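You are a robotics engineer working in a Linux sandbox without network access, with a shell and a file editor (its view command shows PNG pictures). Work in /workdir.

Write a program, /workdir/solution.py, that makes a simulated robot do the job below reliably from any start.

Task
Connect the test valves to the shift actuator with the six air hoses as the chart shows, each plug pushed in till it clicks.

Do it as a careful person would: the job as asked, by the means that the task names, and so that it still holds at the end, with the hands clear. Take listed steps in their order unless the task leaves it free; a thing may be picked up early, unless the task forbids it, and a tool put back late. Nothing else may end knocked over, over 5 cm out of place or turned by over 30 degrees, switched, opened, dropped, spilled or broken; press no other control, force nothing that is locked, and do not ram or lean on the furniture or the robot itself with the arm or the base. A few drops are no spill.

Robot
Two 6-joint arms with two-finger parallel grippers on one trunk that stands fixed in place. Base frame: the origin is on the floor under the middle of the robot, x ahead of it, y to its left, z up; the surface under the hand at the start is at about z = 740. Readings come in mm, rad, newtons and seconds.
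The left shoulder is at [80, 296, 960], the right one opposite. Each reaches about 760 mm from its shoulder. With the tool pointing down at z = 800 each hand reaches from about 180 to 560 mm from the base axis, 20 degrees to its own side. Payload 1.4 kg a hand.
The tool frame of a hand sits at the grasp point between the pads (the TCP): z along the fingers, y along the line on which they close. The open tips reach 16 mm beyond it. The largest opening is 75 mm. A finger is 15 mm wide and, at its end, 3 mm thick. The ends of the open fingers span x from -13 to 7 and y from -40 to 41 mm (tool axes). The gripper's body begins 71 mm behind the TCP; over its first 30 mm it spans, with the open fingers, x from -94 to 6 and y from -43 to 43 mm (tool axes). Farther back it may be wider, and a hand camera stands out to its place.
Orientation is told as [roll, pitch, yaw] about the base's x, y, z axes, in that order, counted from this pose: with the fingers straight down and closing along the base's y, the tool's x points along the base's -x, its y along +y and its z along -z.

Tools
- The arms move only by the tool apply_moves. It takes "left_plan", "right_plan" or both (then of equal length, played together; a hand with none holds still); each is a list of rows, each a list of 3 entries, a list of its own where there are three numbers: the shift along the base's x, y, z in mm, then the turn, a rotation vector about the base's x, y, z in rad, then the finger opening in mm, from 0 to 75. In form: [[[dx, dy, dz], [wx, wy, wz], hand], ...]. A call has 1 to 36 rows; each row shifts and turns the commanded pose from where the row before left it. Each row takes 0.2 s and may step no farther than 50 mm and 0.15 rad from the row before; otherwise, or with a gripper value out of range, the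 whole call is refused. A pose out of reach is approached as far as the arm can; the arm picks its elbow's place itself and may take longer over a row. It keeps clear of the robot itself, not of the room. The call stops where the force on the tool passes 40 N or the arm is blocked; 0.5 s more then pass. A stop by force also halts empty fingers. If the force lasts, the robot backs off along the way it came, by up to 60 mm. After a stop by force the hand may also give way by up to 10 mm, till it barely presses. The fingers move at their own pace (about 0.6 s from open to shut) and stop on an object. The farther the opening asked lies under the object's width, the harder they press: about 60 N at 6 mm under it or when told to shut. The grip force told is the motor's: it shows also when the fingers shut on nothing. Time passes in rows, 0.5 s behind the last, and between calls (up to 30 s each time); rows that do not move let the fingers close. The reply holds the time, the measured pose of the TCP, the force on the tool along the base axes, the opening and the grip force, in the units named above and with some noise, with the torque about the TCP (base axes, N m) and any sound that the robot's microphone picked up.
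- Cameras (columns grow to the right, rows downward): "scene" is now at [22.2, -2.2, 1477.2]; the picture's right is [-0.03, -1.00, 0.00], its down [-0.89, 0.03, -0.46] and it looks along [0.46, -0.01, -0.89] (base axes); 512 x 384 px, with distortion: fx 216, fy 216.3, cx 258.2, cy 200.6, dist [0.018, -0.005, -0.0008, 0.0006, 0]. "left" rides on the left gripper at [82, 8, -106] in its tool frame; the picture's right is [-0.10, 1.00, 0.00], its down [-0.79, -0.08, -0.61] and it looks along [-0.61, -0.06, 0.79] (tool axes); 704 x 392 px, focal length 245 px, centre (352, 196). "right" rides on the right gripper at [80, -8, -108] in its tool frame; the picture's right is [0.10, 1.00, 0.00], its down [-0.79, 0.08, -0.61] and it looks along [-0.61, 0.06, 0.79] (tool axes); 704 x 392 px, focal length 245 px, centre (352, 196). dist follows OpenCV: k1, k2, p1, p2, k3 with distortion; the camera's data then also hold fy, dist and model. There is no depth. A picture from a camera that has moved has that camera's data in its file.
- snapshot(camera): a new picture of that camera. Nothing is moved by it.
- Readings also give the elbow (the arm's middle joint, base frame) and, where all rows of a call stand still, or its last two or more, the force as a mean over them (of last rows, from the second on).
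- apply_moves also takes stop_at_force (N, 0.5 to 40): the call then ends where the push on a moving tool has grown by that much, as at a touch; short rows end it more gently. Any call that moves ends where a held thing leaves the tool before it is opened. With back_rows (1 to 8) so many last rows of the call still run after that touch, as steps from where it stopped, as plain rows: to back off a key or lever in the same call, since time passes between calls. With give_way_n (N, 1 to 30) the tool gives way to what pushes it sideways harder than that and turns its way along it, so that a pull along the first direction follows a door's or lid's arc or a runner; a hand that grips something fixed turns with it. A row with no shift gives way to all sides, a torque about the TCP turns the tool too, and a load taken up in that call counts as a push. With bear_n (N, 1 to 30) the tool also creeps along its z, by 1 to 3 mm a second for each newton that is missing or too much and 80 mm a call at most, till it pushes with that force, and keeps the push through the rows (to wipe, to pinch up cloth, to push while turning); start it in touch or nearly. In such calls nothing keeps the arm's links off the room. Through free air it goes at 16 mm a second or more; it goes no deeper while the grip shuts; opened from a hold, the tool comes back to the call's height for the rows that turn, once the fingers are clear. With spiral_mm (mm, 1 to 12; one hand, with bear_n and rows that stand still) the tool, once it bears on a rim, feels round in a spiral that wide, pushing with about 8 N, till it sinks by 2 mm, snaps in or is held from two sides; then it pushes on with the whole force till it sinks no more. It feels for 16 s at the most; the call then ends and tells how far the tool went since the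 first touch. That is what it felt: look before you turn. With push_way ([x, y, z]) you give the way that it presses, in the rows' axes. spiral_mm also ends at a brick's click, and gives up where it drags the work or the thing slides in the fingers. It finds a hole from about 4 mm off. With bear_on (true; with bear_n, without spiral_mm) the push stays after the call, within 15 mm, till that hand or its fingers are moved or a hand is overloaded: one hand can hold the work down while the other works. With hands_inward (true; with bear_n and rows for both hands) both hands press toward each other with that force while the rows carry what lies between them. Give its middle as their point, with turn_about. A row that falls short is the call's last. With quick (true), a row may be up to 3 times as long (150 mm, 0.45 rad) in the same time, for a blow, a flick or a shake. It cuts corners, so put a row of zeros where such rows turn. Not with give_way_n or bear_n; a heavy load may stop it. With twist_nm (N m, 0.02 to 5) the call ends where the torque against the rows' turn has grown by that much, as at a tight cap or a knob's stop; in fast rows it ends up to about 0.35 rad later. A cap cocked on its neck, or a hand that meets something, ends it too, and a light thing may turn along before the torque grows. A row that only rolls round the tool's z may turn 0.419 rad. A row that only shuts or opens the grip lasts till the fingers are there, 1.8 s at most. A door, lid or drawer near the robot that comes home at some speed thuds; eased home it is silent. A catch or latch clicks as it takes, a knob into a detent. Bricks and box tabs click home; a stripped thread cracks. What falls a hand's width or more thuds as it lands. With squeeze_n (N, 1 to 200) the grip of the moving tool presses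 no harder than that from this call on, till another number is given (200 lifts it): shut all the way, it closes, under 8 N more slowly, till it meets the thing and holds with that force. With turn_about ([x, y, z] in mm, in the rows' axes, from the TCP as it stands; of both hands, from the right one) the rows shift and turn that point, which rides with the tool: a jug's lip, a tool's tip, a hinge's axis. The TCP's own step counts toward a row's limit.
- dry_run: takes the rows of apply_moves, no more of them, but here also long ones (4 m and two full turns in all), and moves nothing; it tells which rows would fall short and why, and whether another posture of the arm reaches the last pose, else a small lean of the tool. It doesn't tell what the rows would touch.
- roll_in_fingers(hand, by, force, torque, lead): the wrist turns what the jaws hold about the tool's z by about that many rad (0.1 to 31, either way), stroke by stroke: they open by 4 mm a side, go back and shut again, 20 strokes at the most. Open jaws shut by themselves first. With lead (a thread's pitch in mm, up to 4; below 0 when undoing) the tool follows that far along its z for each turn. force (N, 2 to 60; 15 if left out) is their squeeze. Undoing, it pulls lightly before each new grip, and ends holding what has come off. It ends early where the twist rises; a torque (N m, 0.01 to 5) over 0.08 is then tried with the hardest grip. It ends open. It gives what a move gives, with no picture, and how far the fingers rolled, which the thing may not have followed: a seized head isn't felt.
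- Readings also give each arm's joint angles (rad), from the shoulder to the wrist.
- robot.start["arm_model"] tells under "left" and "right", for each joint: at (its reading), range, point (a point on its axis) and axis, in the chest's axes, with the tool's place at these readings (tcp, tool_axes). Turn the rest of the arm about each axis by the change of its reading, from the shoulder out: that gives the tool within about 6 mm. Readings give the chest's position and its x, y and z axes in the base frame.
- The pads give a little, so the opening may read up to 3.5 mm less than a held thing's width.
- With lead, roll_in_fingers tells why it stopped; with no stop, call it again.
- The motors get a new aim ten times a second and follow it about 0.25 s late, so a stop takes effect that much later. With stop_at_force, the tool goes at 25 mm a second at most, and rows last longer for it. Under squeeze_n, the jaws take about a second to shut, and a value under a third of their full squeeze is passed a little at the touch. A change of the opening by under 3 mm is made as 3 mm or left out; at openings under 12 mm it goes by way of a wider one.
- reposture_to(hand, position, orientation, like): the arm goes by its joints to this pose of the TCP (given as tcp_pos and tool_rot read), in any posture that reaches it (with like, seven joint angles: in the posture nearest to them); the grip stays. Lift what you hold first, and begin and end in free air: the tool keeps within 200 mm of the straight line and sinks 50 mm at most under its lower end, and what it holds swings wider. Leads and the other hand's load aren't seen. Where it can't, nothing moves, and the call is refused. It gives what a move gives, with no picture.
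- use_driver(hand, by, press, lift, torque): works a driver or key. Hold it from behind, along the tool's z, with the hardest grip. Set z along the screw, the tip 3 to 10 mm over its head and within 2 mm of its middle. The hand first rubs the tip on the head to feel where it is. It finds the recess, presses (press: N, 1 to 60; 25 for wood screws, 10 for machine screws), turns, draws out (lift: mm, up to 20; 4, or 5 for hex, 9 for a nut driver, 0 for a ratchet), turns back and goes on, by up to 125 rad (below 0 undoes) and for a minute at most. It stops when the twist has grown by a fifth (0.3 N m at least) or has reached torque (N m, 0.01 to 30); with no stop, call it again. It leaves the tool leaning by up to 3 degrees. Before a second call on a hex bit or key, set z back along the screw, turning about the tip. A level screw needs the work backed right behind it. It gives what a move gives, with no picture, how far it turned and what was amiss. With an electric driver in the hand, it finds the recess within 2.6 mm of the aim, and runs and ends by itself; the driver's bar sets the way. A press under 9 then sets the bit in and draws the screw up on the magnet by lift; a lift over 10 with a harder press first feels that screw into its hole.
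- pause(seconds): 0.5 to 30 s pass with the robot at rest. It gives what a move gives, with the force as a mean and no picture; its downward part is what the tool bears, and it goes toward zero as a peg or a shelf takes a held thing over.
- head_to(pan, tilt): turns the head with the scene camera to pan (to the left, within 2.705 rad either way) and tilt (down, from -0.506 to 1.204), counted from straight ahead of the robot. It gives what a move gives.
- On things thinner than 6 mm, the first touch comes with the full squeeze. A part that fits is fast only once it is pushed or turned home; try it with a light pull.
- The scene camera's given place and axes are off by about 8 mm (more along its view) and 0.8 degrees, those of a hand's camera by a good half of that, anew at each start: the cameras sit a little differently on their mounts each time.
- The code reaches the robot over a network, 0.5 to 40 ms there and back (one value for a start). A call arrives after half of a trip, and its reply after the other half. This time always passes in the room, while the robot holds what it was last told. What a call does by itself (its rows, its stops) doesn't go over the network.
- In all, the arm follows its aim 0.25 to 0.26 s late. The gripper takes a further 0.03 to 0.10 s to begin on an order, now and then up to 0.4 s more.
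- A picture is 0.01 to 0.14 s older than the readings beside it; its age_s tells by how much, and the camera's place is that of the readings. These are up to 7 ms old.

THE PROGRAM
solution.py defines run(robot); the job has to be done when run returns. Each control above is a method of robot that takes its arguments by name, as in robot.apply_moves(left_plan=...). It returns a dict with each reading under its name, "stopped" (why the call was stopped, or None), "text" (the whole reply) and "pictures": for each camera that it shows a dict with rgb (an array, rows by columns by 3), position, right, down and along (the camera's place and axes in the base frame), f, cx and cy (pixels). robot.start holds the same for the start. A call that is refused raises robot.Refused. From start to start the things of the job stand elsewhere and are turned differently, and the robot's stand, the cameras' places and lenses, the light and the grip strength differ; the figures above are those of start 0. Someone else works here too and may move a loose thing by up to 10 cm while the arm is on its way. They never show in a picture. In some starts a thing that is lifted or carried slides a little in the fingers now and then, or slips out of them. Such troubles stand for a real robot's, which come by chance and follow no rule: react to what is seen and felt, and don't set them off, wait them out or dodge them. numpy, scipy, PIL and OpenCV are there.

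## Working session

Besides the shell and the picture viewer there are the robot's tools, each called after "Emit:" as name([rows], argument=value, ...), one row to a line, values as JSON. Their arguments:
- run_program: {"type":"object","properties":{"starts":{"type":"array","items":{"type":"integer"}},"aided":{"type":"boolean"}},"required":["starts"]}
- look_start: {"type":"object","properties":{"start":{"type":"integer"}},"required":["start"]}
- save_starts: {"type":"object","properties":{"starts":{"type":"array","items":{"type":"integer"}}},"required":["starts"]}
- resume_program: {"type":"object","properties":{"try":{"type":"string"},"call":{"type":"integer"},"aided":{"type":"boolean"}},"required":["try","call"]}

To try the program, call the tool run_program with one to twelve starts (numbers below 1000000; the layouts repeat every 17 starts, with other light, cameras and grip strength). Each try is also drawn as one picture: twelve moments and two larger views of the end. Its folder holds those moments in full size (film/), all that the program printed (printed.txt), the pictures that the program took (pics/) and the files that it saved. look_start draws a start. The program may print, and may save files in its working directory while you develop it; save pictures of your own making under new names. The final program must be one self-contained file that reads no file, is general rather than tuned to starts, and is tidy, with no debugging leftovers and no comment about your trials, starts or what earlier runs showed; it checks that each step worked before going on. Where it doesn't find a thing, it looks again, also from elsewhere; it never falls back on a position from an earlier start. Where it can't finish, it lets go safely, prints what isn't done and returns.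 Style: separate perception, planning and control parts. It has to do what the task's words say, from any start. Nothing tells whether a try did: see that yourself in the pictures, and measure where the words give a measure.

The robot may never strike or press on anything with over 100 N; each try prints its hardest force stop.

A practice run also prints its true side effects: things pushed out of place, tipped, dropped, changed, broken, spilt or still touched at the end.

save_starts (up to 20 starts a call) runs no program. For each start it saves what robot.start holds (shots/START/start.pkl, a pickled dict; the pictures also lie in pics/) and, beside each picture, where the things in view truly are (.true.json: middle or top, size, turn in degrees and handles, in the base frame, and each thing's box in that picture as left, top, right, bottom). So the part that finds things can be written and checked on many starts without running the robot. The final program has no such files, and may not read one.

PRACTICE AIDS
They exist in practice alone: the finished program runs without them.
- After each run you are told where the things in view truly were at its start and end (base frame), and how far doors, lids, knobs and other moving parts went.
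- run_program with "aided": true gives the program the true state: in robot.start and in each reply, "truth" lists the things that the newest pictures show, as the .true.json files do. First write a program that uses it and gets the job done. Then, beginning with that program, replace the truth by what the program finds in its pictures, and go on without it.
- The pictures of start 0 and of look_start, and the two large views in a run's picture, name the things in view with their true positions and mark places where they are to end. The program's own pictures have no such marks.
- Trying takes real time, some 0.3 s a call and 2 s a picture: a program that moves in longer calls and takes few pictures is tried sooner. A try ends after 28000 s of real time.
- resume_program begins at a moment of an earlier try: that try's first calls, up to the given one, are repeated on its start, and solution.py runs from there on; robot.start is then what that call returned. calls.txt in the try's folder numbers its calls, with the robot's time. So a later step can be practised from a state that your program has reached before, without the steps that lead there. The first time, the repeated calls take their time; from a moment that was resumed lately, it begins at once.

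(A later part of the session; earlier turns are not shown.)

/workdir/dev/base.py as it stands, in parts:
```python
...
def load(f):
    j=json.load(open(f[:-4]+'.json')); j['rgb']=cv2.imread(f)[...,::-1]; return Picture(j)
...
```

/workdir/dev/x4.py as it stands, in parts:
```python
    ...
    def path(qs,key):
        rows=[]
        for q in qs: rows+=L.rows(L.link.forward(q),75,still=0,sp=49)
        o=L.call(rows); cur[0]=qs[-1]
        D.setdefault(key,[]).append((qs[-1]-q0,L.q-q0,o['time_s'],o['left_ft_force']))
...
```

```bash
cd /workdir && cat src/d_plan.py
```

```text
# ======================================================================================
# Planning
# ======================================================================================

HOSE_LENGTH = 410.0
PUSHING_PITCH = 0.55


def ramp(value, low, high):
    return min(max((value - low) / (high - low), 0.0), 1.0)


class Grasp(NamedTuple):
    """How the fingers take a plug: raised by `pitch`, and turned from its axis by `skew`, which closing takes out."""
    pitch: float
    skew: float = 0.0
    backward: bool = False

    @property
    def opening(self):
        return 25 + 16 * abs(self.skew)

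    def tool(self, plug, back=0.0):
        """The tool pose on the plug, or `back` mm before it."""
        grip = tool_at((-2 - 12 * np.tan(self.pitch), 0, 12), self.pitch) @ pose(point=(0, 0, -back))
        return plug @ pose(turn([0, 0, self.skew + np.pi * self.backward])) @ grip


PUSHING_GRASPS = [Grasp(PUSHING_PITCH, skew) for skew in (0, 0.25, -0.25)]
HOSE_GRASPS = [Grasp(0.0), Grasp(0.0, backward=True)]
CARRYING_GRASPS = [Grasp(PUSHING_PITCH), Grasp(0.3), *HOSE_GRASPS]
CARRYING_GRASPS += [Grasp(pitch, skew) for skew in (0.25, -0.25, 0.5, -0.5) for pitch in (0.3, 0.0)]
# Points in the fingers and between them; y is in halves of their outer width.
FINGER_HULL = np.array([(x, y, 16 - up) for up in range(0, 90, 6) for x in np.linspace(-13 - 0.69 * up, 7, 5)
                        for y in np.linspace(-1, 1, 5)])


def landings(clutter):
    """Offsets in a plug's frame at which shut fingers can come down past the hoses round it, the best first;
    none where open fingers have room."""
    x, y = PLUG_AROUND[..., 0], PLUG_AROUND[..., 1]

    def blocked(along, across, half_width):
        return clutter[(np.abs(x - along - 2) < 14) & (np.abs(y - across) < half_width)].mean()

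    if blocked(0, 0, 19) < 0.02:
        return []
    offsets = [(along, across) for along in (0, 12, -12, 22, -22, 33, -33) for across in (0, 11, -11)]
    return sorted(offsets, key=lambda at: 300 * blocked(*at, 7) + 100 * blocked(at[0], 0, 8) + abs(at[0]) + abs(at[1]))


def flank(clutter):
    """The side of a plug, 1 for its left or -1, against which another hose lies; 0 if there is none."""
    x, y = PLUG_AROUND[..., 0], PLUG_AROUND[..., 1]
    left, right = (clutter[(np.abs(x - 2) < 16) & (np.abs(y - 11 * side) < 5)].mean() for side in (1, -1))
    return np.sign(left - right) * (abs(left - right) > 0.08)


class Place(NamedTuple):
    """Where a plug is, seen from above. A hose is a pair of places."""
    x: float
    y: float
    heading: float = 0.0
    seated: bool = False

    @property
    def frame(self):
        return lying_at(self, self.heading)

    def gap(self, other):
        return math.dist(self[:2], other[:2])


class Move(NamedTuple):
    hose: int
    end: int
    place: Place


# Places for laying a plug aside: close before the faces, inside the bows of fitted hoses, or behind these bows.
REAR_PLACES = [Place(-175, y) for y in range(-360, 361, 60)]
SPARE_PLACES = [Place(-58, y) for y in range(-410, 411, 20)] + REAR_PLACES


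@cache
def obstacles(grasp, place):
    """The sockets whose plugs would be in the way of fingers at this place, or None if the rig itself is."""
    x, y, z = carry(grasp.tool(place.frame), FINGER_HULL * [1, grasp.opening / 2 + 5, 1]).T
    if ((x > 0) & (np.abs(y) < 275) & (z < 72) | (x > -10) & (np.abs(y) < RIG_HALF_WIDTH) & (z < 11)).any():
        return None
    near = y[(x > SEATED_X - 18) & (np.abs(z - SOCKET_Z) < 10)]
    return {socket for socket in SOCKETS if (np.abs(near - socket) < 12).any()}


@cache
def course(hose):
    """Points on the table along which a hose lies: a bow between its plugs that takes up its length."""
    share = np.linspace(0, 1, 46)[:, None]
    weights = np.hstack([(1 - share) ** 3, 3 * share * (1 - share) ** 2, 3 * share ** 2 * (1 - share), share ** 3])
    tails = -np.array([(np.cos(end.heading), np.sin(end.heading)) for end in hose])
    roots = np.array([end[:2] for end in hose]) + 19 * tails
    inward = (roots[::-1] - roots) * 0.25 * ramp(math.dist(*roots), 100, 300)
    bows = weights @ np.array([[roots[0], *(roots + inward + bulge * tails), roots[1]] for bulge in range(20, 300, 14)])
    return bows[np.abs(np.linalg.norm(np.diff(bows, axis=1), axis=2).sum(1) - HOSE_LENGTH).argmin()]


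@cache
def covering(hose, place):
    """From 0 to 1, how likely the hose and a plug at this place lie on one another."""
    return ramp(np.linalg.norm(course(hose) - place[:2], axis=1).min(), 40, 15)


@cache
def crowding(hose, place):
    """From 0 to 1, how much a hose's plugs, and its ends that stand off their sockets, hinder fingers at this place."""
    gaps = [end.gap(place) for end in hose]
    gaps += [np.linalg.norm(part - place[:2], axis=1).min()
             for end, part in zip(hose, (course(hose)[:7], course(hose)[-7:])) if end.seated]
    return ramp(min(gaps), 38, 18)


@cache
def crossings(*pair):
    """For each crossing of two hoses, the share of the way along the one and along the other."""
    one, other = (course(hose)[::3] @ [1, 1j] for hose in pair)

    def straddled(path, points):
        return np.diff((np.diff(path).conj()[:, None] * (points - path[:-1, None])).imag > 0)

    return ((np.argwhere(straddled(one, other) & straddled(other, one).T) + 0.5) / (len(one) - 1)).tolist()


@cache
def encloses(hose, place):
    """Whether a place lies inside the bow of a fitted hose."""
    return cv2.pointPolygonTest(np.float32(course(hose)), (min(place.x, -45.0), place.y), False) > 0


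def loose_ends(hose):
    return 2 - hose[0].seated - hose[1].seated


def passes(start, place, other):
    return (start.y - other.y) * (place.y - other.y) < 0


def dragging(hose, start, place):
    """The trouble of taking a plug from `start` to `place` while this loose hose lies on its own. A free one is
    dragged along, one that is fitted behind stays, and the loose end of one that is fitted ahead is whipped round."""
    return next((2 if (end.y - start.y) * (place.y - start.y) < 0 else 8.5 for end in hose if end.seated), 6)


class Load(NamedTuple):
    """One hose lies on another, at these shares of the way along each."""
    lower: int
    upper: int
    along_lower: float
    along_upper: float

    def distance(self, move):
        return abs((self.along_lower if self.lower == move.hose else self.along_upper) - move.end)


class Layout(NamedTuple):
    """All hoses, their loads, and for each covered plug (hose, end, the hose on it, how likely that is)."""
    hoses: tuple
    covers: frozenset
    loads: frozenset

    @property
    def seats(self):
        return {end.y for hose in self.hoses for end in hose if end.seated}

    def ends(self, move):
        """Where the plug of a move is, where it comes to lie as its springy hose turns it, and where its mate is."""
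        start, mate, place = self.hoses[move.hose][move.end], self.hoses[move.hose][1 - move.end], move.place
        heading = math.copysign(0.3 * round(3 * ramp(abs(place.y - mate.y), 70, 330)), place.y - mate.y)
        return start, place if place.seated else Place(place.x, place.y, heading), mate

    def _others(self, move):
        return [(number, hose) for number, hose in enumerate(self.hoses) if number != move.hose]

    def _hindrance(self, move, place, mate):
        """How hard it is to get the fingers round the plug of a move at this place."""
        return sum(crowding(hose, place) for _, hose in self._others(move)) + ramp(place.gap(mate), 45, 25)

    def _own_loads(self, move):
        """The loads on and of the hose of a move, from its plug on."""
        return sorted((load for load in self.loads if move.hose in load[:2]), key=lambda load: load.distance(move))

    def _drag(self, move, start, place, mate):
        """How much a move drags or lassoes the loose hoses that cross its own, and how it hooks round fitted ones."""
        drag, hooks, travel = 0.0, 0.0, start.gap(place)
        for rank, load in enumerate(self._own_loads(move)):
            upper, weight = self.hoses[load.upper], 1 - load.distance(move)
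            if load.upper == move.hose:
                drag += 0.1 * loose_ends(self.hoses[load.lower]) * ramp(travel, 50, 250)
                continue
            drag += 2 * ramp(weight, 0.2, 0.5) * (not place.seated) + 3 * passes(start, place, mate)
            if loose_ends(upper):
                drag += dragging(upper, start, place) * ramp(weight * (travel + 40), 20, 110)
                drag += 8 * (rank == 0 and any(passes(start, place, end) for end in upper if not end.seated))
            else:
                hooked = encloses(upper, start) != encloses(upper, place)
                hooks += 0.06 * weight + hooked * (0.1 + 0.8 * ramp(place.gap(mate), 260, 340))
        return drag, hooks

    def _trouble(self, move):
        start, place, mate = self.ends(move)
        span, (trouble, snags) = place.gap(mate), self._drag(move, start, place, mate)
        snags += self._hindrance(move, start, mate) + sum(cover[3] for cover in self.covers if cover[:2] == move[:2])
        trouble += 3.3 * snags / (1 + 0.5 * snags)
        if not place.seated:
            trouble += 1 + 3 * self._hindrance(move, place, mate)
            trouble += sum(covering(hose, place) for _, hose in self._others(move))
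            trouble += 10 * ramp(span, 330, 380) + 10 * ramp(start.gap(place), 45, 25)
            trouble += ramp(place.x, -60, -170) * (0.3 + 3 * ramp(abs(place.y - mate.y), 220, 100))
        if passes(start, place, mate):
            trouble += 0.4 if mate.seated else 3
        if not mate.seated:
            trouble += ramp(span, 120, 400) + ramp(span, 60, 30)
        return trouble

    def after(self, move):
        """The trouble that a move makes, and the layout that follows. The hose is lifted up to the first one that
        lies on it, comes to lie on the others, and turns or draws its other plug along."""
        number, (start, place, mate) = move.hose, self.ends(move)
        side = math.copysign(1, mate.y - place.y)
        if not mate.seated and place.gap(mate) > 370:
            mate = Place(-100, place.y + 355 * side, 1.3 * side)
        elif not mate.seated and place.gap(mate) > 220:
            mate = Place(mate.x, mate.y, 0.8 * side)
        hose = (mate, place) if move.end else (place, mate)
        covers = {cover for cover in self.covers if cover[2] != number and cover[:2] != move[:2]}
        loads = set(self.loads)
        if start.gap(place) > 120:
            loads.difference_update(takewhile(lambda load: load.upper == number, self._own_loads(move)))
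        for other, ends in self._others(move):
            lasting = sum(load[:2] in ((number, other), (other, number)) for load in loads)
            spots = sorted(crossings(hose, ends), reverse=not move.end)
            loads.update(Load(other, number, below, above) for above, below in spots[lasting:])
            covers.update((other, end, number, covering(hose, plug))
                          for end, plug in enumerate(ends) if not plug.seated and covering(hose, plug))
        hoses = self.hoses[:number] + (hose,) + self.hoses[number + 1:]
        loads = frozenset(load for load in loads if loose_ends(hoses[load.lower]))
        return self._trouble(move), Layout(hoses, frozenset(covers), loads)


@dataclass
class Step:
    """One plug is taken up and brought to `target`: into a socket, or else to a better place on the table.
    Should it not get there, it is laid down at `refuge`. Where there is a `hold`, the plug is drawn along
    by its hose, and that point of the hose is what goes to `target`."""
    sighting: Sighting
    hand: str
    grasp: Grasp
    target: np.ndarray
    refuge: np.ndarray | None = None
    socket: float | None = None
    over_mate: bool = False
    misses: int = 0
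    hold: np.ndarray | None = None


class Reach:
    """Tells which hand can make a move, and how."""

    def __init__(self, arms):
        self.arms, self.failures = arms, Counter()

    @cache
    def _gets_to(self, hand, grasp, place):
        return all(self.arms[hand].reaches(grasp.tool(place.frame, back)) for back in (0, 55))

    def takes(self, hand, grasp, place, seats):
        blocking = obstacles(grasp, place)
        return blocking is not None and blocking.isdisjoint(seats) and self._gets_to(hand, grasp, place)

    @cache
    def roll(self, hand, socket):
        """How far this hand has to lean over to push a plug into the socket, or None if it can't."""
        rolls = (-SIDE[hand] * roll for roll in (0.0, 0.15, 0.3))
        return next((roll for roll in rolls
                     if self.arms[hand].reaches(Grasp(PUSHING_PITCH).tool(seated_at(socket, roll)), 0.95)), None)

    def _ways(self, hand, start, place, seats):
        """The grasps with which this hand can make a move, the usual ones first, and how awkward each is."""
        if not place.seated:
            for grasp in CARRYING_GRASPS:
                if self.takes(hand, grasp, start, seats) and self.takes(hand, grasp._replace(skew=0.0), place, seats):
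                    yield abs(grasp.skew), grasp
        elif (roll := self.roll(hand, place.y)) is not None:
            for grasp in PUSHING_GRASPS:
                if self.takes(hand, grasp, start, seats):
                    yield 2 * abs(grasp.skew) + 1.5 * abs(roll) + 0.6 * self.failures[hand, place.y], grasp

    def way(self, start, place, seats):
        """How awkward a move is for the better hand, that hand, and its grasp, which is None if neither can do it."""
        ways = []
        for hand in HANDS:
            cost, grasp = next(self._ways(hand, start, place, seats), (20.0, None))
            ways.append((cost + 0.002 * max(0, -SIDE[hand] * start.y, -SIDE[hand] * place.y), hand, grasp))
        return min(ways)

    def pull(self, sighting, holds, place, mate, seats):
        """The step that draws a plug toward a place by the first of these points of its trail that serves, or None."""
        points, way = sighting.trail.points @ [1, 1j], complex(*place[:2]) - complex(*sighting.plug[:2, 3])
        for at in holds:
            here, along = points[at], points[at - 6] - points[at + 6]
            there = complex(*place[:2]) + (at + 18) * way / abs(way)
            hold, swing = Place(here.real, here.imag, np.angle(along)), np.clip(np.angle(-way / along), -1, 1)
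            for share, turning in product((1, 0.75, 0.5), (swing, 0)):
                end = here + share * (there - here)
                goal = Place(end.real, end.imag, hold.heading + turning)
                if mate.seated and goal.gap(mate) > HOSE_LENGTH - at - 10:
                    continue
                for hand, grasp in product(HANDS[::1 if hold.y > 0 else -1], HOSE_GRASPS):
                    if self.takes(hand, grasp, hold, seats) and self.takes(hand, grasp, goal, seats):
                        return Step(sighting, hand, grasp, goal.frame, hold=hold.frame)
        return None


class Planner:
    """Finds an order in which upper hoses go first and no fitted hose comes to cover a loose plug,
    with few plugs laid aside on the way."""

    ROUNDS = 600

    def __init__(self, chart, arms):
        self.chart, self.reach, self.chance = chart, Reach(arms), random.Random(0)
        self.plan, self.move, self.misses, self.laid = [], None, Counter(), Counter()
        self.stuck, self.pulls = {}, {}

    def _effort(self, layout, move):
        start, place, _ = layout.ends(move)
        if start.seated:
            return np.inf
        if (start, move.place) in self.pulls:
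            return 1.0
        again = 0 if place.seated else 0.7 * self.laid[move[:2]]
        return again + self.stuck.get(start, 0) + self.reach.way(start, place, layout.seats)[0]

    def _cost(self, layout, plan, limit, known):
        """The trouble that a whole plan makes; counting ends once it passes `limit`."""
        cost = 0.4 * (self.misses[plan[0][:2]] > 0)
        for move in plan:
            if (layout, move) not in known:
                trouble, result = layout.after(move)
                known[layout, move] = trouble + self._effort(layout, move), result
            trouble, layout = known[layout, move]
            cost += trouble
            if cost > limit:
                break
        return cost

    def _varied(self, plan):
        """The plan with one move put elsewhere, a plug laid aside more, less or differently, or two ends swapped."""
        plan, choose, kind = list(plan), self.chance.choice, self.chance.random()
        index = choose(range(len(plan)))
        move = plan[index]
        if kind < 0.35:
            plan.insert(choose(range(len(plan))), plan.pop(index))
        elif kind < 0.45:
            own = [other for other in plan if other.hose == move.hose]
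            plan = [other for other in plan if other.hose != move.hose]
            if kind < 0.4 and len({other.end for other in own}) == 2:
                own = [other._replace(end=1 - other.end) for other in own if other.place.seated]
                self.chance.shuffle(own)
            index = choose((index, choose(range(len(plan) + 1))))
            plan[index:index] = own
        elif move.place.seated:
            plan.insert(choose(range(index + 1)), move._replace(place=choose(SPARE_PLACES)))
        else:
            plan[index:index + 1] = [move._replace(place=choose(SPARE_PLACES))] * (kind < 0.8)
        return plan

    def _improved(self, layout, plan, known):
        """The cheapest plan that is met with while this one is varied, at first freely, then more and more strictly."""
        best = cost, plan = self._cost(layout, plan, np.inf, known), plan
        for slack in np.geomspace(0.8, 0.05, self.ROUNDS * len(plan)):
            trial, limit = self._varied(plan), cost + slack * self.chance.expovariate(1)
            if (trial_cost := self._cost(layout, trial, limit, known)) < limit:
                cost, plan = trial_cost, trial
                best = min(best, (cost, plan))
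        return best

    def _survey(self, loose, seated):
        """The layout, the sighting for each loose (hose, end), and the moves that bring these straight to sockets."""
        hoses, sightings, moves, colours = [], {}, [], list(self.chart)
        for number, (colour, sockets) in enumerate(self.chart.items()):
            own = sorted((sighting for sighting in loose if sighting.colour == colour), key=lambda s: -s.plug[1, 3])
            free = [y for y in sockets if y not in seated]
            if len(own) == 1:
                free.sort(key=lambda y: abs(y - own[0].plug[1, 3]))
            places = {y: Place(SEATED_X, y, 0, True) for y in sockets}
            for y, sighting in zip(free, own):
                moves.append(Move(number, sockets.index(y), places[y]))
                sightings[moves[-1][:2]] = sighting
                places[y] = Place(*sighting.plug[:2, 3].round().tolist(), round(heading_of(sighting.plug), 2))
            places.update({y: Place(-250, places[sum(sockets) - y].y + math.copysign(80, y)) for y in free[len(own):]})
            hoses.append(tuple(places.values()))
        covers = {(*end, colours.index(sighting.cover), 1.0) for end, sighting in sightings.items() if sighting.cover}
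        return Layout(tuple(hoses), frozenset(covers), frozenset(self._loads(sightings))), sightings, moves

    def _loads(self, sightings):
        def along(hose, point):
            gaps = {end: np.linalg.norm(sighting.trail.points - point, axis=1)
                    for (number, end), sighting in sightings.items() if number == hose}
            shares = [(gap.argmin(), abs(end - gap.argmin() / HOSE_LENGTH))
                      for end, gap in gaps.items() if gap.min() < 10]
            return min(shares, default=(0, 0.5))[1]

        for (lower, end), sighting in sightings.items():
            for at, colour in sighting.trail.loads:
                if at < HOSE_LENGTH / (1.9 if (lower, 1 - end) in sightings else 1):
                    upper = list(self.chart).index(colour)
                    yield Load(lower, upper, abs(end - at / HOSE_LENGTH), along(upper, sighting.trail.points[int(at)]))

    @staticmethod
    def _holds(layout, trail, skipped):
        """The points of a trail at which its hose may be taken: first those behind the bows of the fitted hoses,
        of these the ones with room for the fingers, and of these the ones nearest to the plug."""
        def rank(at):
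            spot = Place(*(trail.points[at].round() + [12, 0]))
            enclosed = any(encloses(hose, spot) for hose in layout.hoses if not loose_ends(hose))
            return enclosed, -(min(trail.room[at], 18) // 9)

        holds = sorted((at for at in range(20, min(len(trail.room) - 6, 260), 8) if trail.room[at]), key=rank)
        return holds[skipped:] + holds[:skipped]

    def _find_stuck(self, layout, sightings):
        """Notes the plugs that are hidden, boxed in or missed again and again, and how they can be drawn out."""
        self.stuck, self.pulls = {}, {}
        for (number, end), sighting in sightings.items():
            start, mate, misses = layout.hoses[number][end], layout.hoses[number][1 - end], self.misses[number, end]
            boxed = not any(self.reach.takes(*way, start, layout.seats) for way in product(HANDS, CARRYING_GRASPS))
            if boxed or not sighting.score or misses % 3 == 2:
                self.stuck[start], holds = 10.0, self._holds(layout, sighting.trail, 2 * misses)
                self.pulls.update({(start, place): pull for place in REAR_PLACES if 60 < start.gap(place) < 300
                                   and (pull := self.reach.pull(sighting, holds, place, mate, layout.seats))})
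                note("stuck", sighting.colour, start, "boxed" * boxed, len(self.pulls))  #dev

    def _refuge(self, layout, move, hand):
        """The best place near its socket for a plug that doesn't go in."""
        fitted = layout.after(move)[1]
        spares = sorted((move._replace(place=place) for place in SPARE_PLACES),
                        key=lambda spare: fitted.after(spare)[0] + abs(spare.place.y - move.place.y) / 60)
        places = (fitted.ends(spare)[1] for spare in spares)
        return next((place.frame for place in places
                     if self.reach.takes(hand, Grasp(PUSHING_PITCH), place, layout.seats)), None)

    def _step(self, layout, move, sighting):
        start, place, mate = layout.ends(move)
        _, hand, grasp = self.reach.way(start, place, layout.seats)
        if (start, move.place) in self.pulls or not (grasp and sighting.score):
            return self.pulls.get((start, move.place))
        step = Step(sighting, hand, grasp, place.frame,
                    over_mate=passes(start, place, mate), misses=self.misses[move[:2]])
        if place.seated:
            step.socket, step.refuge = place.y, self._refuge(layout, move, hand)
            step.target = seated_at(place.y, self.reach.roll(hand, place.y))
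        return step

    def _finishing(self, sighting):
        """The step that pushes home a plug which stands in its socket."""
        socket, self.move = sighting.socket, None
        hand = min(HANDS, key=lambda hand: (self.reach.roll(hand, socket) is None, -SIDE[hand] * socket))
        seat = seated_at(socket, self.reach.roll(hand, socket) or 0)
        return Step(sighting, hand, Grasp(PUSHING_PITCH), seat, socket=socket)

    def next_step(self, loose, seated):
        """The first step of the best plan for these plugs that are not home yet, or None if there is none."""
        for sighting in loose:
            if sighting.socket is not None:
                return self._finishing(sighting)
        layout, sightings, direct = self._survey(loose, seated)
        if not direct:
            return None
        self._find_stuck(layout, sightings)
        direct.sort(key=lambda move: abs(move.place.y - layout.hoses[move.hose][move.end].y))
        kept = [move if move[:2] in sightings else move._replace(end=1 - move.end) for move in self.plan]
        fits = {move.place for move in kept if move.place.seated} == {move.place for move in direct}
        drafts, known = [kept, direct] if fits else [direct] * 3, {}
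        _, self.plan = min(self._improved(layout, plan, known) for plan in drafts)
        note("plan", float(_), " ".join(f"{list(self.chart)[n][0].upper()}{'lr'[e]}{'' if p.seated else '~' if p.x > -100 else '_'}{p.y:.0f}" for n, e, p in self.plan), "|", " ".join(f"{list(self.chart)[l][0]}<{list(self.chart)[u][0]}{s:.1f}/{t:.1f}" for l, u, s, t in sorted(layout.loads)))  #dev
        for self.move in self.plan:
            if step := self._step(layout, self.move, sightings[self.move[:2]]):
                return step
        return None

    def record(self, step, taken, done):
        """Notes whether the plug of the last step was taken, and whether it got where it should."""
        if self.move:
            self.misses[self.move[:2]] = 0 if taken else self.misses[self.move[:2]] + 1
            self.laid[self.move[:2]] += done
        if done:
            self.plan = [move for move in self.plan
                         if move is not self.move and not (move.place.seated and move.place.y == step.socket)]
        elif taken:
            self.reach.failures[step.hand, step.socket] += 1
```

```bash
cd /workdir && cat src/g_job.py src/a_head.py
```

```text
class Job:
    """The whole task: look, plan one step, do it, and look again.
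    `pushes` counts how often a plug has been pushed home in each socket; in those `seated` it is taken to be still."""

    STEPS = 45
    CHART_VIEWS = (((-65, 120, 275), 1.1, -0.1), ((-40, 20, 295), 1.1), ((-110, 200, 260), 1.15, -0.3),
                   ((-90, 90, 250), 1.1, -0.1))

    def __init__(self, robot):
        self.robot, tracker = robot, FaceTracker()
        self.hands = {hand: Hand(robot, hand, tracker) for hand in HANDS}
        self.chart, self.seated, self.pushes = {}, set(), Counter()

    def _find_rig(self):
        """Finds the two blocks with the scene camera, if need be with the hands aside and the head turned."""
        rig = find_rig(Picture(self.robot.start["pictures"]["scene"]))
        if rig is None:
            for hand in self.hands.values():
                hand.go_to((300, 450, TABLE_Z + 260), 0)
        for pan in (0.0, 0.4, -0.4):
            if rig is None:
                self.robot.head_to(pan=pan, tilt=1.05)
                rig = find_rig(Picture(self.robot.snapshot(camera="scene")["pictures"]["scene"]))
        if rig is None:
            raise Halted("the valves and the actuator don't show")
        return rig

    def _read_chart(self):
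        """Reads the chart from one place after the other till two readings agree."""
        readings = []
        for view in self.CHART_VIEWS:
            for hand in reversed(self.hands.values()):
                hand.go_to(*view)
                chart = read_chart(hand.look(fix=False).picture)
                hand.go_to(*Hand.HIGH)
                if chart and chart in readings:
                    return chart
                readings.append(chart)
        raise Halted("the chart can't be read")

    def prepare(self):
        rig = self._find_rig()
        for hand in self.hands.values():
            hand.refer_to(rig)
        self.hands["right"].go_to(*Hand.HIGH)
        for hand in self.hands.values():
            hand.calibrate()
        self.chart = self._read_chart()

    def _sights(self, lookout):
        for hand in self.hands.values():
            with suppress(Halted):
                hand.go_to(*lookout)
        return [hand.look() for hand in self.hands.values()]

    def _sightings(self, sight):
        """The plugs in one picture that are not known to be home."""
        standing = [sighting for colour, sockets in self.chart.items() for socket in set(sockets) - self.seated
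                    if (sighting := sight.in_socket(colour, socket))]
        eye = sight.camera[:3, 3]
        seats = [plug[:3, 3] for plug in (*map(seated_at, self.seated), *(sighting.plug for sighting in standing))]
        shadows = [lying_at(eye + (seat - eye) * (eye[2] - PLUG_RADIUS) / (eye[2] - seat[2]), 0) for seat in seats]
        return standing + [sighting for colour, sockets in self.chart.items() if set(sockets) - self.seated
                           for sighting in sight.find_lying(colour)
                           if all(apart(sighting.plug, shadow) > 15 for shadow in shadows)]

    def _loose_plugs(self):
        """The plugs that are not home yet, with their hoses, sought from one place after the other till all show."""
        rear, high = self._sights(Hand.REAR), self._sights(Hand.HIGH)
        overview, sightings = Overview(rear + high), []
        for sights in chain([high, rear], map(self._sights, (Hand.NEAR, Hand.ASIDE, Hand.LOW))):
            sightings = distinct(sightings + [sighting for sight in sights for sighting in self._sightings(sight)])
            loose = [sighting for colour, sockets in self.chart.items()
                     for sighting in [s for s in sightings if s.colour == colour][:len(set(sockets) - self.seated)]]
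            note("loose", [(s.colour, s.plug[:2, 3].round().astype(int).tolist(), round(heading_of(s.plug) * 57.3), round(float(s.score), 2), s.cover or s.socket) for s in sightings])  #dev
            if sum(sighting.score > 0.4 for sighting in loose) + len(self.seated) == len(SOCKETS):
                break
        loose = [replace(sighting, trail=overview.trail(sighting)) for sighting in loose]
        for colour, sockets in self.chart.items():
            shown = [s.plug for s in loose if s.colour == colour] + [seated_at(y) for y in sockets if y in self.seated]
            if len(shown) < 2 and not all(self.pushes[y] for y in sockets):
                loose += filter(None, [overview.hidden_plug(colour, shown)])
                note("hidden", colour, loose[-1].colour, loose[-1].plug[:2, 3])  #dev
        return loose

    def _flush(self, sights):
        """The sockets in which these pictures show the right plug flush, or nearly so where pushing didn't help."""
        flush = set()
        for colour, socket in ((colour, socket) for colour, sockets in self.chart.items() for socket in sockets):
            gaps = [SEATED_X - seen.plug[0, 3] for sight in sights if (seen := sight.in_socket(colour, socket))]
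            note("home", colour, socket, np.array(gaps))  #dev
            if gaps and np.median(gaps) < (1.2 if self.pushes[socket] < 3 else 3):
                flush.add(socket)
        return flush

    def _seen_home(self):
        """The sockets that are seen to be done. Those in doubt are looked at from close by as well."""
        sights = self._sights(Hand.LOW) + self._sights(Hand.CLOSE)
        home = self._flush(sights)
        for aside, socket in product((0, 40), sorted(self.seated)):
            if socket not in home:
                hand = self.hands[HANDS[socket < 0]]
                with suppress(Halted):
                    self._make_room(hand, [seated_at(socket)])
                    hand.go_to((-95, abs(socket) + aside, 110), 0.4)
                    sights.append(hand.look())
                    home = self._flush(sights)
        return home

    def _make_room(self, hand, places):
        """Takes the idle hand out of the way where the working one comes over to its side."""
        idle = next(other for other in self.hands.values() if other is not hand)
        if min(abs(idle.tool[1, 3]) - SIDE[idle.hand] * place[1, 3] for place in places) < 270:
            idle.go_to(*Hand.ASIDE)

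    def _do(self, step, hand):
        self._make_room(hand, [step.sighting.plug if step.hold is None else step.hold, step.target])
        if step.hold is not None:
            return hand.pull(step.sighting.colour, step.grasp, step.hold, step.target)
        hand.pick(step.sighting, step.grasp, step.misses)
        if step.socket is None:
            return hand.lay_down(step.target, step.over_mate)
        if step.sighting.socket is None:
            hand.bring_before(step.target, step.over_mate)
        elif self.pushes[step.socket]:
            return hand.push_back(step.target)
        hand.plug_in(step.target)

    def _try(self, step):
        """Does one step. Tells whether the plug was taken, and whether it got where it should."""
        hand = self.hands[step.hand]
        note("STEP", step.hand, step.sighting.colour, step.sighting.plug[:2, 3], step.socket, step.target[:2, 3], tuple(step.grasp), "" if step.hold is None else f"PULL {step.hold[:2, 3]}")  #dev
        LOG.append(("step", step.hand, step.sighting.colour, step.sighting.plug, step.socket, step.target))  #dev
        hand.clicks, hand.gripped = 0, None
        try:
            self._do(step, hand)
            done = True
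        except Halted as trouble:
            note("TROUBLE", trouble)  #dev
            done = step.socket is not None and hand.clicks > 0
            hand.give_up(step.refuge)
        with suppress(Halted):
            hand.go_to(*Hand.REAR)
        return done or hand.gripped is not None, done

    def work(self):
        planner = Planner(self.chart, self.hands)
        for _ in range(self.STEPS):
            if len(self.seated) == len(SOCKETS):
                self.seated = self._seen_home()
            if len(self.seated) == len(SOCKETS):
                return
            step = planner.next_step(self._loose_plugs(), self.seated)
            if step is None:
                break
            taken, done = self._try(step)
            planner.record(step, taken, done)
            if done and step.socket is not None:
                self.seated.add(step.socket)
                self.pushes[step.socket] += 1
        self.seated = self._seen_home()

    def finish(self):
        """Takes the hands clear and tells what is left to do."""
        for hand in self.hands.values() if self.chart else ():
            with suppress(Halted):
                hand.go_to(*Hand.HIGH)
                hand.look()  #dev
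        names = {y: f"valve {number}" for number, y in VALVES.items()} | {y: name for name, y in PORTS.items()}
        left_over = [name for y, name in names.items() if y not in self.seated]
        print("Not seen to be connected: " + ", ".join(left_over) if left_over else "All six hoses are connected.")


def run(robot):
    job = Job(robot)
    try:
        job.prepare()
        job.work()
    except Halted as trouble:
        print("Stopped:", trouble)
    finally:  #dev
        dump(robot)  #dev
    job.finish()
    dump(robot)  #dev
"""Connects the test valves to the shift actuator with six air hoses, as the chart shows.

Lengths are in mm, angles in rad, poses are 4x4 matrices in the base frame unless named otherwise.
The rig's frame lies on the table under the socket faces, midway between the two blocks:
x points into the sockets, y to the left, z up.

Perception finds the rig, the hands' true poses, the chart, the plugs and the courses of the hoses.
Planning picks the next plug, hand and grasp so that no hose gets buried or knotted.
Control takes that plug, leads it to its socket by sight and pushes till it clicks.
"""
import math
import random
from collections import Counter
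from contextlib import suppress
from dataclasses import dataclass, replace
from functools import cache
from itertools import accumulate, chain, product, takewhile
from typing import NamedTuple

import cv2
import numpy as np
from scipy import ndimage
from scipy.optimize import linear_sum_assignment
from scipy.spatial.transform import Rotation

# ======================================================================================
# Geometry
# ======================================================================================

HANDS = ("left", "right")
SIDE = {"left": 1, "right": -1}
TOOL_DOWN = np.diag([-1.0, 1.0, -1.0])
TABLE_Z = 740.0

VALVES = {1: 250.0, 2: 210.0, 3: 170.0, 4: 130.0, 5: 90.0, 6: 50.0}
PORTS = {"SPLIT A": -51.0, "SPLIT B": -89.0, "GEAR A": -131.0, "GEAR B": -169.0,
         "RANGE A": -211.0, "RANGE B": -249.0}
SOCKETS = (*VALVES.values(), *PORTS.values())
SOCKET_Z = 40.0
RIG_HALF_WIDTH = 292.0
TABLE_EDGE = -322.0


def unit(v):
    return np.asarray(v, float) / np.linalg.norm(v)


def turn(rotvec):
    return cv2.Rodrigues(np.asarray(rotvec, float))[0]


def rotvec_of(matrix):
    axis = (matrix - matrix.T)[[2, 0, 1], [1, 2, 0]]
    size = math.hypot(*axis)
    return axis * math.atan2(size, matrix.trace() - 1) / size if size > 1e-12 else cv2.Rodrigues(matrix)[0].ravel()


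def pose(axes=np.eye(3), point=(0, 0, 0)):
    result = np.eye(4)
    result[:3, :3], result[:3, 3] = axes, point
    return result


def inverse(frame):
    return pose(frame[:3, :3].T, -frame[:3, :3].T @ frame[:3, 3])


def carry(frame, points):
    return np.asarray(points, float) @ frame[:3, :3].T + frame[:3, 3]


def nudged(frame, step):
    """The frame shifted by step[:3] and turned about its own origin by step[3:], in its parent's axes."""
    return pose(turn(step[3:]) @ frame[:3, :3], frame[:3, 3] + step[:3])


def step_between(start, end):
    return np.r_[end[:3, 3] - start[:3, 3], rotvec_of(end[:3, :3] @ start[:3, :3].T)]


def shifted(frame, x=0.0, y=0.0, z=0.0):
    return pose(frame[:3, :3], frame[:3, 3] + [x, y, z])


def tool_at(point, pitch, yaw=0.0):
    """A tool pose with the fingers raised forward from straight down by `pitch`."""
    return pose(turn([0, 0, yaw]) @ turn([0, -pitch, 0]) @ TOOL_DOWN, point)


def grid(xs, ys, z):
    """Points in a level plane, a row for each y."""
    return np.stack(np.broadcast_arrays(*np.meshgrid(xs, ys), z), -1).astype(float)


def robust_fit(misfit, start, spread, outlier, centre=None, rounds=6):
    """Gauss-Newton fit. misfit(x) is in standard deviations and counts less beyond `outlier`;
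    x is drawn toward `centre` within `spread`. Returns x and the information matrix of the data."""
    x = np.array(start, float)
    spread = np.asarray(spread, float)
    centre = x.copy() if centre is None else centre
    for _ in range(rounds):
        error = misfit(x)
        slopes = np.array([(misfit(x + d) - error) / d.sum() for d in np.diag(spread * 1e-3)]).T
        weighted = slopes.T / (1 + (error / outlier) ** 2)
        information = weighted @ slopes
        change = np.linalg.solve(information + np.diag(spread ** -2), weighted @ error + (x - centre) / spread ** 2)
        x -= change
        if np.max(np.abs(change / spread)) < 1e-3:
            break
    return x, information
```

```bash
cd /workdir && ls runs/040_start682/pics | sed -n 1,20p; python - <<'E'
import re
L=[l.split() for l in open('runs/040_start682/calls.txt')]
# print gaps & call kinds compactly
s=''
for n,t,_,k in [l[:4] for l in L]:
    s+={'apply_moves':'m','snapshot':'s'}.get(k,k[0].upper())
    if int(n)%100==0: print(n,t,s); s=''
print(s)
E
cat runs/040_start682/pics/$(ls runs/040_start682/pics | grep json | sed -n 100p)
```

```text
000_left.json
000_left.png
000_right.json
000_right.png
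000_scene.json
000_scene.png
003_left.json
003_left.png
006_left.json
006_left.png
008_left.json
008_left.png
011_left.json
011_left.png
012_left.json
012_left.png
014_right.json
014_right.png
017_right.json
017_right.png
100 186.3 mmsmsmsmssmsmsmsmssmsmmsmmsmmsmmsmmmssmmssmsmsmmmsmsmsmmsmmmmmmssmmssmsmsmmmsmsmsmsmmsmmmmmmssmmssms
200 376.1 msmmmsmsmmsmmmmmmssmmssmsmsmmmsmsmsmmsmmmmmmssmmssmmsmsmmmsmsmsmsmmsmmmmmmssmmssmmsmmmmmssmmssmmsmmm
300 607.6 mmssmmssmsmsmmmmmmmmmssmmssmmsmmmmmssmmssmmsmmmmmssmmssmmsmmmmmssmmssmmsmmmmmssmmssmmsmmmmmssmmssmms
400 818.2 mmmmmssmmssmmsmmmmmssmmssmmsmmmmmssmmssmmsmmmmmssmmssmsmsmmmmmmmmmssmmssmsmsmmmmmmmmmmssmmssmmsmmmmm
500 1021.8 ssmmssmmsmmmmmssmmssmmsmmmmmssmmssmmsmmmmmssmmssmsmmmsmmmsmsmsmmsmmmmmmssmmssmmsmmmmmssmmssmmsmmmmms
600 1264.7 smmssmmsmmmmmssmmssmmsmmmmmssmmssmmsmmmmmssmmssmmsmmmmmssmmssmmsmmmmmssmmssmmsmmmmmssmmssmmsmmmmmssm
700 1505.7 mssmmsmmmmmssmmssmmsmmmmmssmmssmmsmmmmmssmmssmmsmmmmmssmmssmmsmmmmmssmmssmmsmmmmmssmmssmmsmmmmmssmms
smmsmmmmmssmmssmmsmmmmmssmmssmmsmmmmmssmmssmmsmmmmmssmmssmmsmmmmmmssmmssmm
{"position": [502.6, 140.7, 924.2], "right": [0.8668, -0.4972, 0.0385], "down": [-0.4112, -0.6689, 0.6193], "along": [-0.2822, -0.5526, -0.7843], "f": 244.9, "cx": 352.0, "cy": 196.0, "age_s": 0.024}
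```

```bash
cd /workdir && cat src/f_hand.py
```

```text
class Hand(Arm):
    """An arm that handles plugs. `held` is the pose of the plug in its fingers, in the tool frame."""

    # Lookouts of the left hand, as point and pitch.
    REAR, HIGH, NEAR = ((-250, 240, 270), 0.0), ((-210, 270, 265), 0.15), ((-130, 160, 225), 0.05)
    ASIDE, LOW, CLOSE = ((-170, 450, 245), 0.1), ((-150, 160, 150), 0.45), ((-115, 205, 130), 0.42)
    # For each try at a socket: how far beside and above the hole the tip is aimed, and the least tilt that is believed.
    TRIES = (((0, 0), 0.1), ((0, 0.6), 0.08), ((0, -1.0), 0.05),
             ((1.1, 0.5), 0.05), ((-1.1, 0.5), 0.0), ((0, 1.8), 0.0))

    def __init__(self, robot, hand, tracker):
        super().__init__(robot, hand, tracker)
        self.colour, self.held, self.gripped = None, None, None
        self.tilts, self.least_tilt = [], 0.0

    @property
    def plug(self):
        return self.tool @ self.held

    def go_to(self, point, pitch, yaw=0.0):
        """Goes to a pose that is given as for the left hand."""
        tool = tool_at(np.multiply(point, (1, SIDE[self.hand], 1)), pitch, yaw * SIDE[self.hand])
        if apart(self.tool, tool) > 25:
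            self.move(tool, pace=48)

    def calibrate(self):
        """Looks at the socket faces from several sides to learn where the hand truly is,
        and at the fingers, also with the bare table behind them, to learn how its camera sits."""
        pictures = []
        for view in (((-115, 190, 190), 0.15), ((-65, 250, 130), 0.6, -0.3), ((-65, 120, 120), 0.6, 0.1),
                     self.LOW, ((-90, 200, 150), 0.4, -0.2)):
            self.go_to(*view)
            pictures.append(self.look().picture)
            if len(self.calibration.views) >= 3:
                break
        self.go_to(*self.REAR)
        mount = find_mount(self.hand, [*pictures, self.look(fix=False).picture])
        if mount is not None:
            self.calibration.rough_mount = mount
        self.look()
        if len(self.calibration.views) < 2:
            raise Halted("the sockets don't show")

    def _find_again(self, sighting, grasp, misses):
        """The plug as seen from close above it, and the clutter round it."""
        above = grasp._replace(pitch=min(grasp.pitch, 0.25)).tool(sighting.plug)
        views = (shifted(above, y=SIDE[self.hand] * aside, z=77) for aside in (0, 40, 80))
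        self.move(next(filter(self.reaches, views), grasp.tool(sighting.plug, 55)), pace=48)
        sight = self.look()
        if sighting.socket is None:
            seen = sight.find_lying(sighting.colour, sighting.plug[:3, 3])
        else:
            seen = filter(None, [sight.in_socket(sighting.colour, sighting.socket)])
        nearest = min(seen, key=lambda other: apart(other.plug, sighting.plug), default=None)
        if nearest is None or apart(nearest.plug, sighting.plug) > 25:
            if misses < 2:
                raise Halted("the plug is no longer where it was")
            nearest = sighting
        clutter = sight.clutter(sighting.colour, nearest.plug) & (sighting.socket is None)
        note("hover", float(nearest.score), "cover", nearest.cover, landings(clutter)[:3], flank(clutter), step_between(sighting.plug, nearest.plug) * DEG, self.error(sighting.colour, nearest.plug))  #dev
        return nearest, clutter

    def _aim_at_plug(self, sighting, grasp):
        """The plug as seen from right before the fingers, which tells its height beside them best."""
        if sighting.cover or not grasp.pitch:
            return sighting.plug
        sight = self.look(fix=self.fix is not None)
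        score, plug, _ = sight.close_up(sighting.colour, sighting.plug, (8, 9), (0.1, 4, 4))
        note("near", float(score), step_between(sighting.plug, plug) * DEG, self.error(sighting.colour, plug), "tool", step_between(grasp.tool(plug, 26), self.tool) * DEG)  #dev
        return shifted(sighting.plug, *step_between(sighting.plug, plug)[:3]) if score > 0.45 else sighting.plug

    def _part_hoses(self, plug, grasp, along, across):
        """Brings the shut fingers down off the plug's middle, then over its axis, and parts the hoses by opening."""
        opening, self.opening = self.opening, 0
        landing, over = (plug @ pose(point=(along, y, 0)) for y in (across, 0))
        self.move(grasp.tool(landing, 60), pace=20)
        self.move(grasp.tool(landing, 19), *[grasp.tool(over, 19)] * bool(across), pace=10)
        self.grip(opening)

    def _descend(self, plug, grasp, along):
        """Takes the open fingers down `along` mm ahead of their place on the plug, and slides them there."""
        grip, landing = grasp.tool(plug), plug @ pose(point=(along, 0, 0))
        self.move(grasp.tool(landing, 14), grasp.tool(landing), *[grip] * bool(along), pace=8)
        if self.tool[2, 3] > grip[2, 3] + 1.5 or apart(self.tool, grip) > 4:
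            self.move(grip, free=False)
        note("down", along, step_between(np.eye(4), inverse(grip) @ self.tool) * DEG)  #dev
        if self.tool[2, 3] > grip[2, 3] + 5:
            raise Halted("something is in the fingers' way")

    def _poise(self, sighting, grasp, misses):
        """Brings the open fingers right before a plug. Returns its pose, how far ahead of their place on it
        they have to come down, and the side against which another hose lies."""
        sighting, clutter = self._find_again(sighting, grasp, misses)
        along = 0
        if offsets := landings(clutter):
            along, across = offsets[misses % len(offsets)]
            self._part_hoses(sighting.plug, grasp, along, across)
        else:
            self.move(grasp.tool(sighting.plug, 55), grasp.tool(sighting.plug, 26), pace=20)
        return self._aim_at_plug(sighting, grasp), along, 0 if sighting.cover else flank(clutter)

    def _draw_aside(self, plug, grasp, along, across):
        """Nips the plug above a hose that lies against it, and moves it off that hose. Returns its new pose."""
        moved = plug @ pose(point=(0, across, 0))
        self._descend(shifted(plug, z=3), grasp, along)
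        self.grip(12)
        self.move(grasp.tool(shifted(moved, z=3)), pace=6)
        self.grip(grasp.opening)
        self.move(grasp.tool(moved, 45), pace=15)
        return moved

    def pick(self, sighting, grasp, misses):
        """Takes a plug up. After misses the fingers come down at other places in turn."""
        self.opening = grasp.opening
        plug, along, side = self._poise(sighting, grasp, misses)
        if side:
            moved = self._draw_aside(plug, grasp, along, -11 * side)
            plug, along, _ = self._poise(replace(sighting, plug=moved), grasp, misses)
        self._descend(plug, grasp, along)
        self.grip(0)
        note("width", self.width)  #dev
        if not 13 < self.width < 16.5:
            raise Halted("the fingers did not close on the plug alone")
        self.colour, self.tilts, self.least_tilt = sighting.colour, [], self.TRIES[0][1]
        self.held = self.gripped = self._centred(inverse(self.tool) @ plug)
        if along < 0:
            self.move(self._holding(self.plug @ pose(point=(-25, 0, 3))), pace=12, free=False)

    def pull(self, colour, grasp, hold, target):
        """Takes a hose where it lies bare, with the fingertips on the table, and draws it to `target`."""
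        self.opening = grasp.opening
        self.move(grasp.tool(hold, 120), grasp.tool(hold, 55), pace=48)
        hold = self.look().hose_at(colour, hold)
        if hold is None:
            raise Halted("the hose is no longer where it was")
        self.move(grasp.tool(hold, 15), grasp.tool(hold, -5), pace=10, free=False)
        self.grip(0)
        note("hose", self.width, self.tool[2, 3] - 16, self.force)  #dev
        if not 0.5 < self.width < 9:
            raise Halted("the fingers did not close on the hose")
        self.move(grasp.tool(hold, 15), grasp.tool(target, 15), grasp.tool(target, 2), pace=15, free=False)
        self.let_go()

    @staticmethod
    def _centred(held):
        """The pose that closed fingers give a plug: midway between them and square to their faces."""
        axis = unit(held[:3, 0] * [1, 0, 1])
        across = np.array([0, np.sign(held[1, 1]), 0])
        return pose(np.array([axis, across, np.cross(axis, across)]).T, held[:3, 3] * [1, 0, 1])

    def _watch(self, learn=True):
        """Looks how the plug sits in the fingers and returns where its tip is. A tilt is believed
        if the last pictures agree on it."""
        sight, expected, spread = self.look(learn), self.tool @ self.gripped, (2, 4, 0.8)
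        self.tilts.append(sight.close_up(self.colour, expected, (6, 16), spread, np.arange(-0.16, 0.41, 0.08))[2])
        tilt = np.median(self.tilts[-5:])
        score, plug, _ = sight.close_up(self.colour, expected, (6, 16), spread, [tilt * (abs(tilt) > self.least_tilt)])
        note("held", float(score), "tip", carry(plug, [31, 0, 0]), "axis", plug[1:3, 0] * 57.3, "grip", (inverse(plug) @ self.tool)[:3, 3], self.error(self.colour, plug), "F", self.force, self.width, self.clicks, "free", np.array([self.tilts[-1], tilt]) * 57.3)  #dev
        if self.width < 13 or score < 0.4:
            raise Halted("the plug has slipped in the fingers")
        self.held = inverse(self.tool) @ plug
        return carry(plug, [PLUG_TIP, 0, 0])

    def _depth(self, seat, learn=False):
        """How deep the stem seems to be in the socket."""
        tip = self._watch(learn)
        return tip[0] if math.dist(tip[1:], seat[1:3, 3]) < 4 else min(tip[0], 0)

    def _holding(self, plug):
        """The tool pose that gives the held plug this pose, rolled as the fingers have it."""
        axis = self.held[:3, 0]
        across = unit([0, np.sign(self.held[1, 1]), 0] - axis * axis[1] * np.sign(self.held[1, 1]))
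        return plug @ inverse(pose(np.array([axis, across, np.cross(axis, across)]).T, self.held[:3, 3]))

    def _carry(self, end, over_mate=False):
        """Brings the plug to a pose from above. It goes low, so that its hose lifts no other one,
        but high over the other end of its own hose, which else would loop."""
        start, height = self.plug, 170 if over_mate else 66
        step = step_between(start, end)
        way = [nudged(start, share * step) for share in (0, 0.45, 0.9)]
        for plug, z in zip(way, (height, height, min(height, 110))):
            plug[:3, 3] = min(plug[0, 3], -65), plug[1, 3], z
        self.move(*map(self._holding, [*way, end]), pace=28)
        if apart(self.plug, end) > 55:
            raise Halted("the hose is caught and would tear")

    def lay_down(self, spot, over_mate=False):
        self._carry(shifted(spot, z=12), over_mate)
        self.move(self._holding(shifted(spot, z=2)), pace=8, free=False)
        self.let_go()

    def let_go(self):
        """Opens just enough to clear the plug, and wider on the way up, lest it stay wedged across the fingers."""
        self.held, back = None, -10 if self.tool[0, 3] > -100 else 0
        self.grip(28)
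        self.move(shifted(self.tool, x=back, z=25), pace=25)
        self.opening = 45
        self.move(shifted(self.tool, x=back, z=35), pace=25)

    def give_up(self, refuge):
        """Frees the hand. A plug that is still held outside a socket is laid down: at `refuge`, if that is near."""
        with suppress(Halted):
            if self.held is not None and self.width > 10 and not self.clicks and self.plug[0, 3] < -PLUG_TIP:
                x, y = self.plug[:2, 3]
                near = refuge is not None and apart(self.plug, refuge) < 170
                return self.lay_down(refuge if near else lying_at((min(x, -58), y), heading_of(self.plug)))
        with suppress(Halted):
            self.let_go()

    def bring_before(self, seat, over_mate):
        self._carry(shifted(seat, x=-STEM - 16, z=8), over_mate)

    def _enter(self, seat, offset):
        """Leads the tip along the camera's line of sight to the hole, where an error in depth does no harm,
        and pushes lightly. Returns how deep the stem seems to be in."""
        touching = shifted(seat, -STEM, *offset)
        hole = carry(touching, [PLUG_TIP, 0, 0])
        sight = unit(hole - (self._holding(touching) @ self.calibration.mount)[:3, 3])
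        for _ in range(3):
            self.approach(self._holding(shifted(touching, *(-4.5 * sight))), sight)
            miss = np.cross(hole - self._watch(), sight)
            if np.linalg.norm(miss) < 1.3 and abs(self.plug[2, 0]) < 0.06:
                break
        way_in = [self._holding(shifted(touching, *way)) for way in (sight, 1.5 * sight + [3, 0, 0])]
        self.move(*way_in, pace=2, free=False)
        note("touch", offset, miss, carry(self.plug, [31, 0, 0]))  #dev
        self.press(self._holding(shifted(seat, -3)), hole, (3, 6, 8, 8))
        return self._depth(seat)

    def _push_home(self, seat, depth):
        """Pushes firmly and eases off again, with the plug level, then with its tail raised and lowered,
        till it clicks or turns out not to be in the hole."""
        hole = carry(seat, [PLUG_TIP - STEM, 0, 0])
        for tilt in (0.0, 0.04, -0.04):
            goal = shifted(seat, max(-2, depth + 4 - STEM))
            tool = self._holding(goal @ pose(turn([0, tilt, 0]), (0, 0, tilt * (PLUG_TIP - STEM))))
            with suppress(Halted):
                self.press(tool, hole, (12, 16, 19, 22, 24, 26, 26, 22, 18, 14, 10, 5, 0))
            note("pushed", tilt, self.force, self.clicks)  #dev
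            if self.clicks or (depth := self._depth(seat)) < 4.5:
                break

    def push_back(self, seat):
        """Pushes home again a plug that its hose has tugged out a little, and lets go."""
        self._push_home(seat, self._depth(seat, learn=True))
        self.let_go()

    def _draw_out(self, seat):
        hole = carry(seat, [PLUG_TIP - STEM, 0, 0])
        self.press(self._holding(shifted(seat, -STEM - 6)), hole, (0, -3, -6, -6, -3, 0))
        self.move(self._holding(shifted(seat, -STEM - 10)), pace=4)

    def plug_in(self, seat):
        """Brings the held plug home, from before its socket or from part way in, and lets go. Every other try ends
        with a firm push even if the stem doesn't seem to be in. A plug that can't be drawn out again is home."""
        depth = self._depth(seat, learn=True)
        for number, (offset, self.least_tilt) in enumerate(self.TRIES):
            if depth < 2.5:
                depth = self._enter(seat, offset)
            if not self.clicks and (depth >= 2.5 or number % 2):
                self._push_home(seat, depth)
                if not self.clicks:
                    self._draw_out(seat)
                    depth = self._depth(seat, learn=True)
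            if depth > 9 and not self.clicks:
                self._push_home(seat, depth)
            if depth > 9 or self.clicks:
                return self.let_go()
        raise Halted("the plug did not go in")

    def error(self, colour, plug):  #dev
        true = true_plugs(self.truth, colour)  #dev
        return step_between(min(true, key=lambda t: apart(t, plug)), plug) * DEG if true else None  #dev
```

```bash
cd /workdir && python - <<'E'
import json,glob,os
import numpy as np, cv2
fs=sorted(glob.glob('runs/040_start682/pics/*.json'))
rows=[]
for f in fs:
    d=json.load(open(f)); p=np.array(d['position']); n=os.path.basename(f)[:-5]
    if 'scene' in n: continue
    rows.append((n,p))
low=[(n,p) for n,p in rows if p[2]<1020 and int(n[:3])>150]
print(len(rows),len(low))
print(' | '.join(f"{n} {p.round().astype(int).tolist()}" for n,p in low))
E
```

```text
280 64
151_left [276, 121, 834] | 155_left [330, 98, 849] | 157_left [343, 97, 845] | 160_left [344, 97, 845] | 163_left [361, 97, 844] | 180_right [316, 33, 926] | 182_right [278, 50, 838] | 187_right [335, -254, 853] | 189_right [347, -259, 843] | 191_right [346, -259, 843] | 193_right [347, -259, 844] | 196_right [362, -258, 844] | 213_left [513, 140, 925] | 229_left [501, 140, 923] | 243_right [283, -282, 920] | 245_right [242, -280, 834] | 265_left [503, 142, 924] | 280_left [513, 133, 925] | 295_left [503, 141, 924] | 310_left [502, 142, 924] | 325_left [502, 144, 923] | 340_left [504, 143, 924] | 355_left [506, 139, 924] | 370_left [503, 140, 924] | 385_left [501, 132, 926] | 399_right [288, -196, 920] | 401_right [249, -196, 836] | 418_right [454, -194, 927] | 420_right [448, -197, 866] | 440_left [504, 122, 925] | 455_left [407, -26, 926] | 470_left [370, -14, 926] | 484_left [511, 139, 924] |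 498_right [334, -256, 922] | 502_right [302, -241, 827] | 506_right [332, -175, 852] | 508_right [344, -174, 845] | 510_right [347, -176, 845] | 513_right [362, -175, 846] | 529_left [512, 140, 925] | 544_left [504, 142, 924] | 558_left [509, 137, 925] | 573_left [503, 139, 923] | 587_left [505, 140, 924] | 602_left [506, 142, 925] | 616_left [502, 144, 925] | 631_left [503, 145, 925] | 645_left [503, 142, 925] | 660_left [507, 144, 924] | 674_left [507, 142, 925] | 689_left [510, 141, 924] | 703_left [503, 144, 923] | 718_left [509, 140, 925] | 732_left [506, 142, 925] | 747_left [509, 140, 925] | 761_left [505, 140, 925] | 776_left [504, 142, 923] | 790_left [501, 144, 925] | 804_left [508, 140, 925] | 819_left [510, 139, 926] | 826_left [247, 163, 952] | 827_right [250, -165, 956] | 830_left [283, 210, 935] | 831_right [284, -211, 940]
```

```bash
cd /workdir && python - <<'E'
import cv2,numpy as np,glob
d='runs/040_start682/pics/'
fs=sorted(glob.glob(d+'*.png'))
names=[f for f in fs if 200<int(f.split('/')[-1][:3])<235]
print([n.split('/')[-1] for n in names])
sel=['213_left','229_left','265_left','440_left','455_left','819_left']
ims=[cv2.imread(d+s+'.png') for s in sel]
for im,s in zip(ims,sel): cv2.putText(im,s,(5,20),0,0.7,(0,255,255),2)
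cv2.imwrite('v/m.png',np.vstack([np.hstack(ims[i:i+2]) for i in range(0,6,2)]))
E
```

```text
['204_left.png', '205_right.png', '208_left.png', '209_right.png', '213_left.png', '220_left.png', '221_right.png', '224_left.png', '225_right.png', '229_left.png']
```

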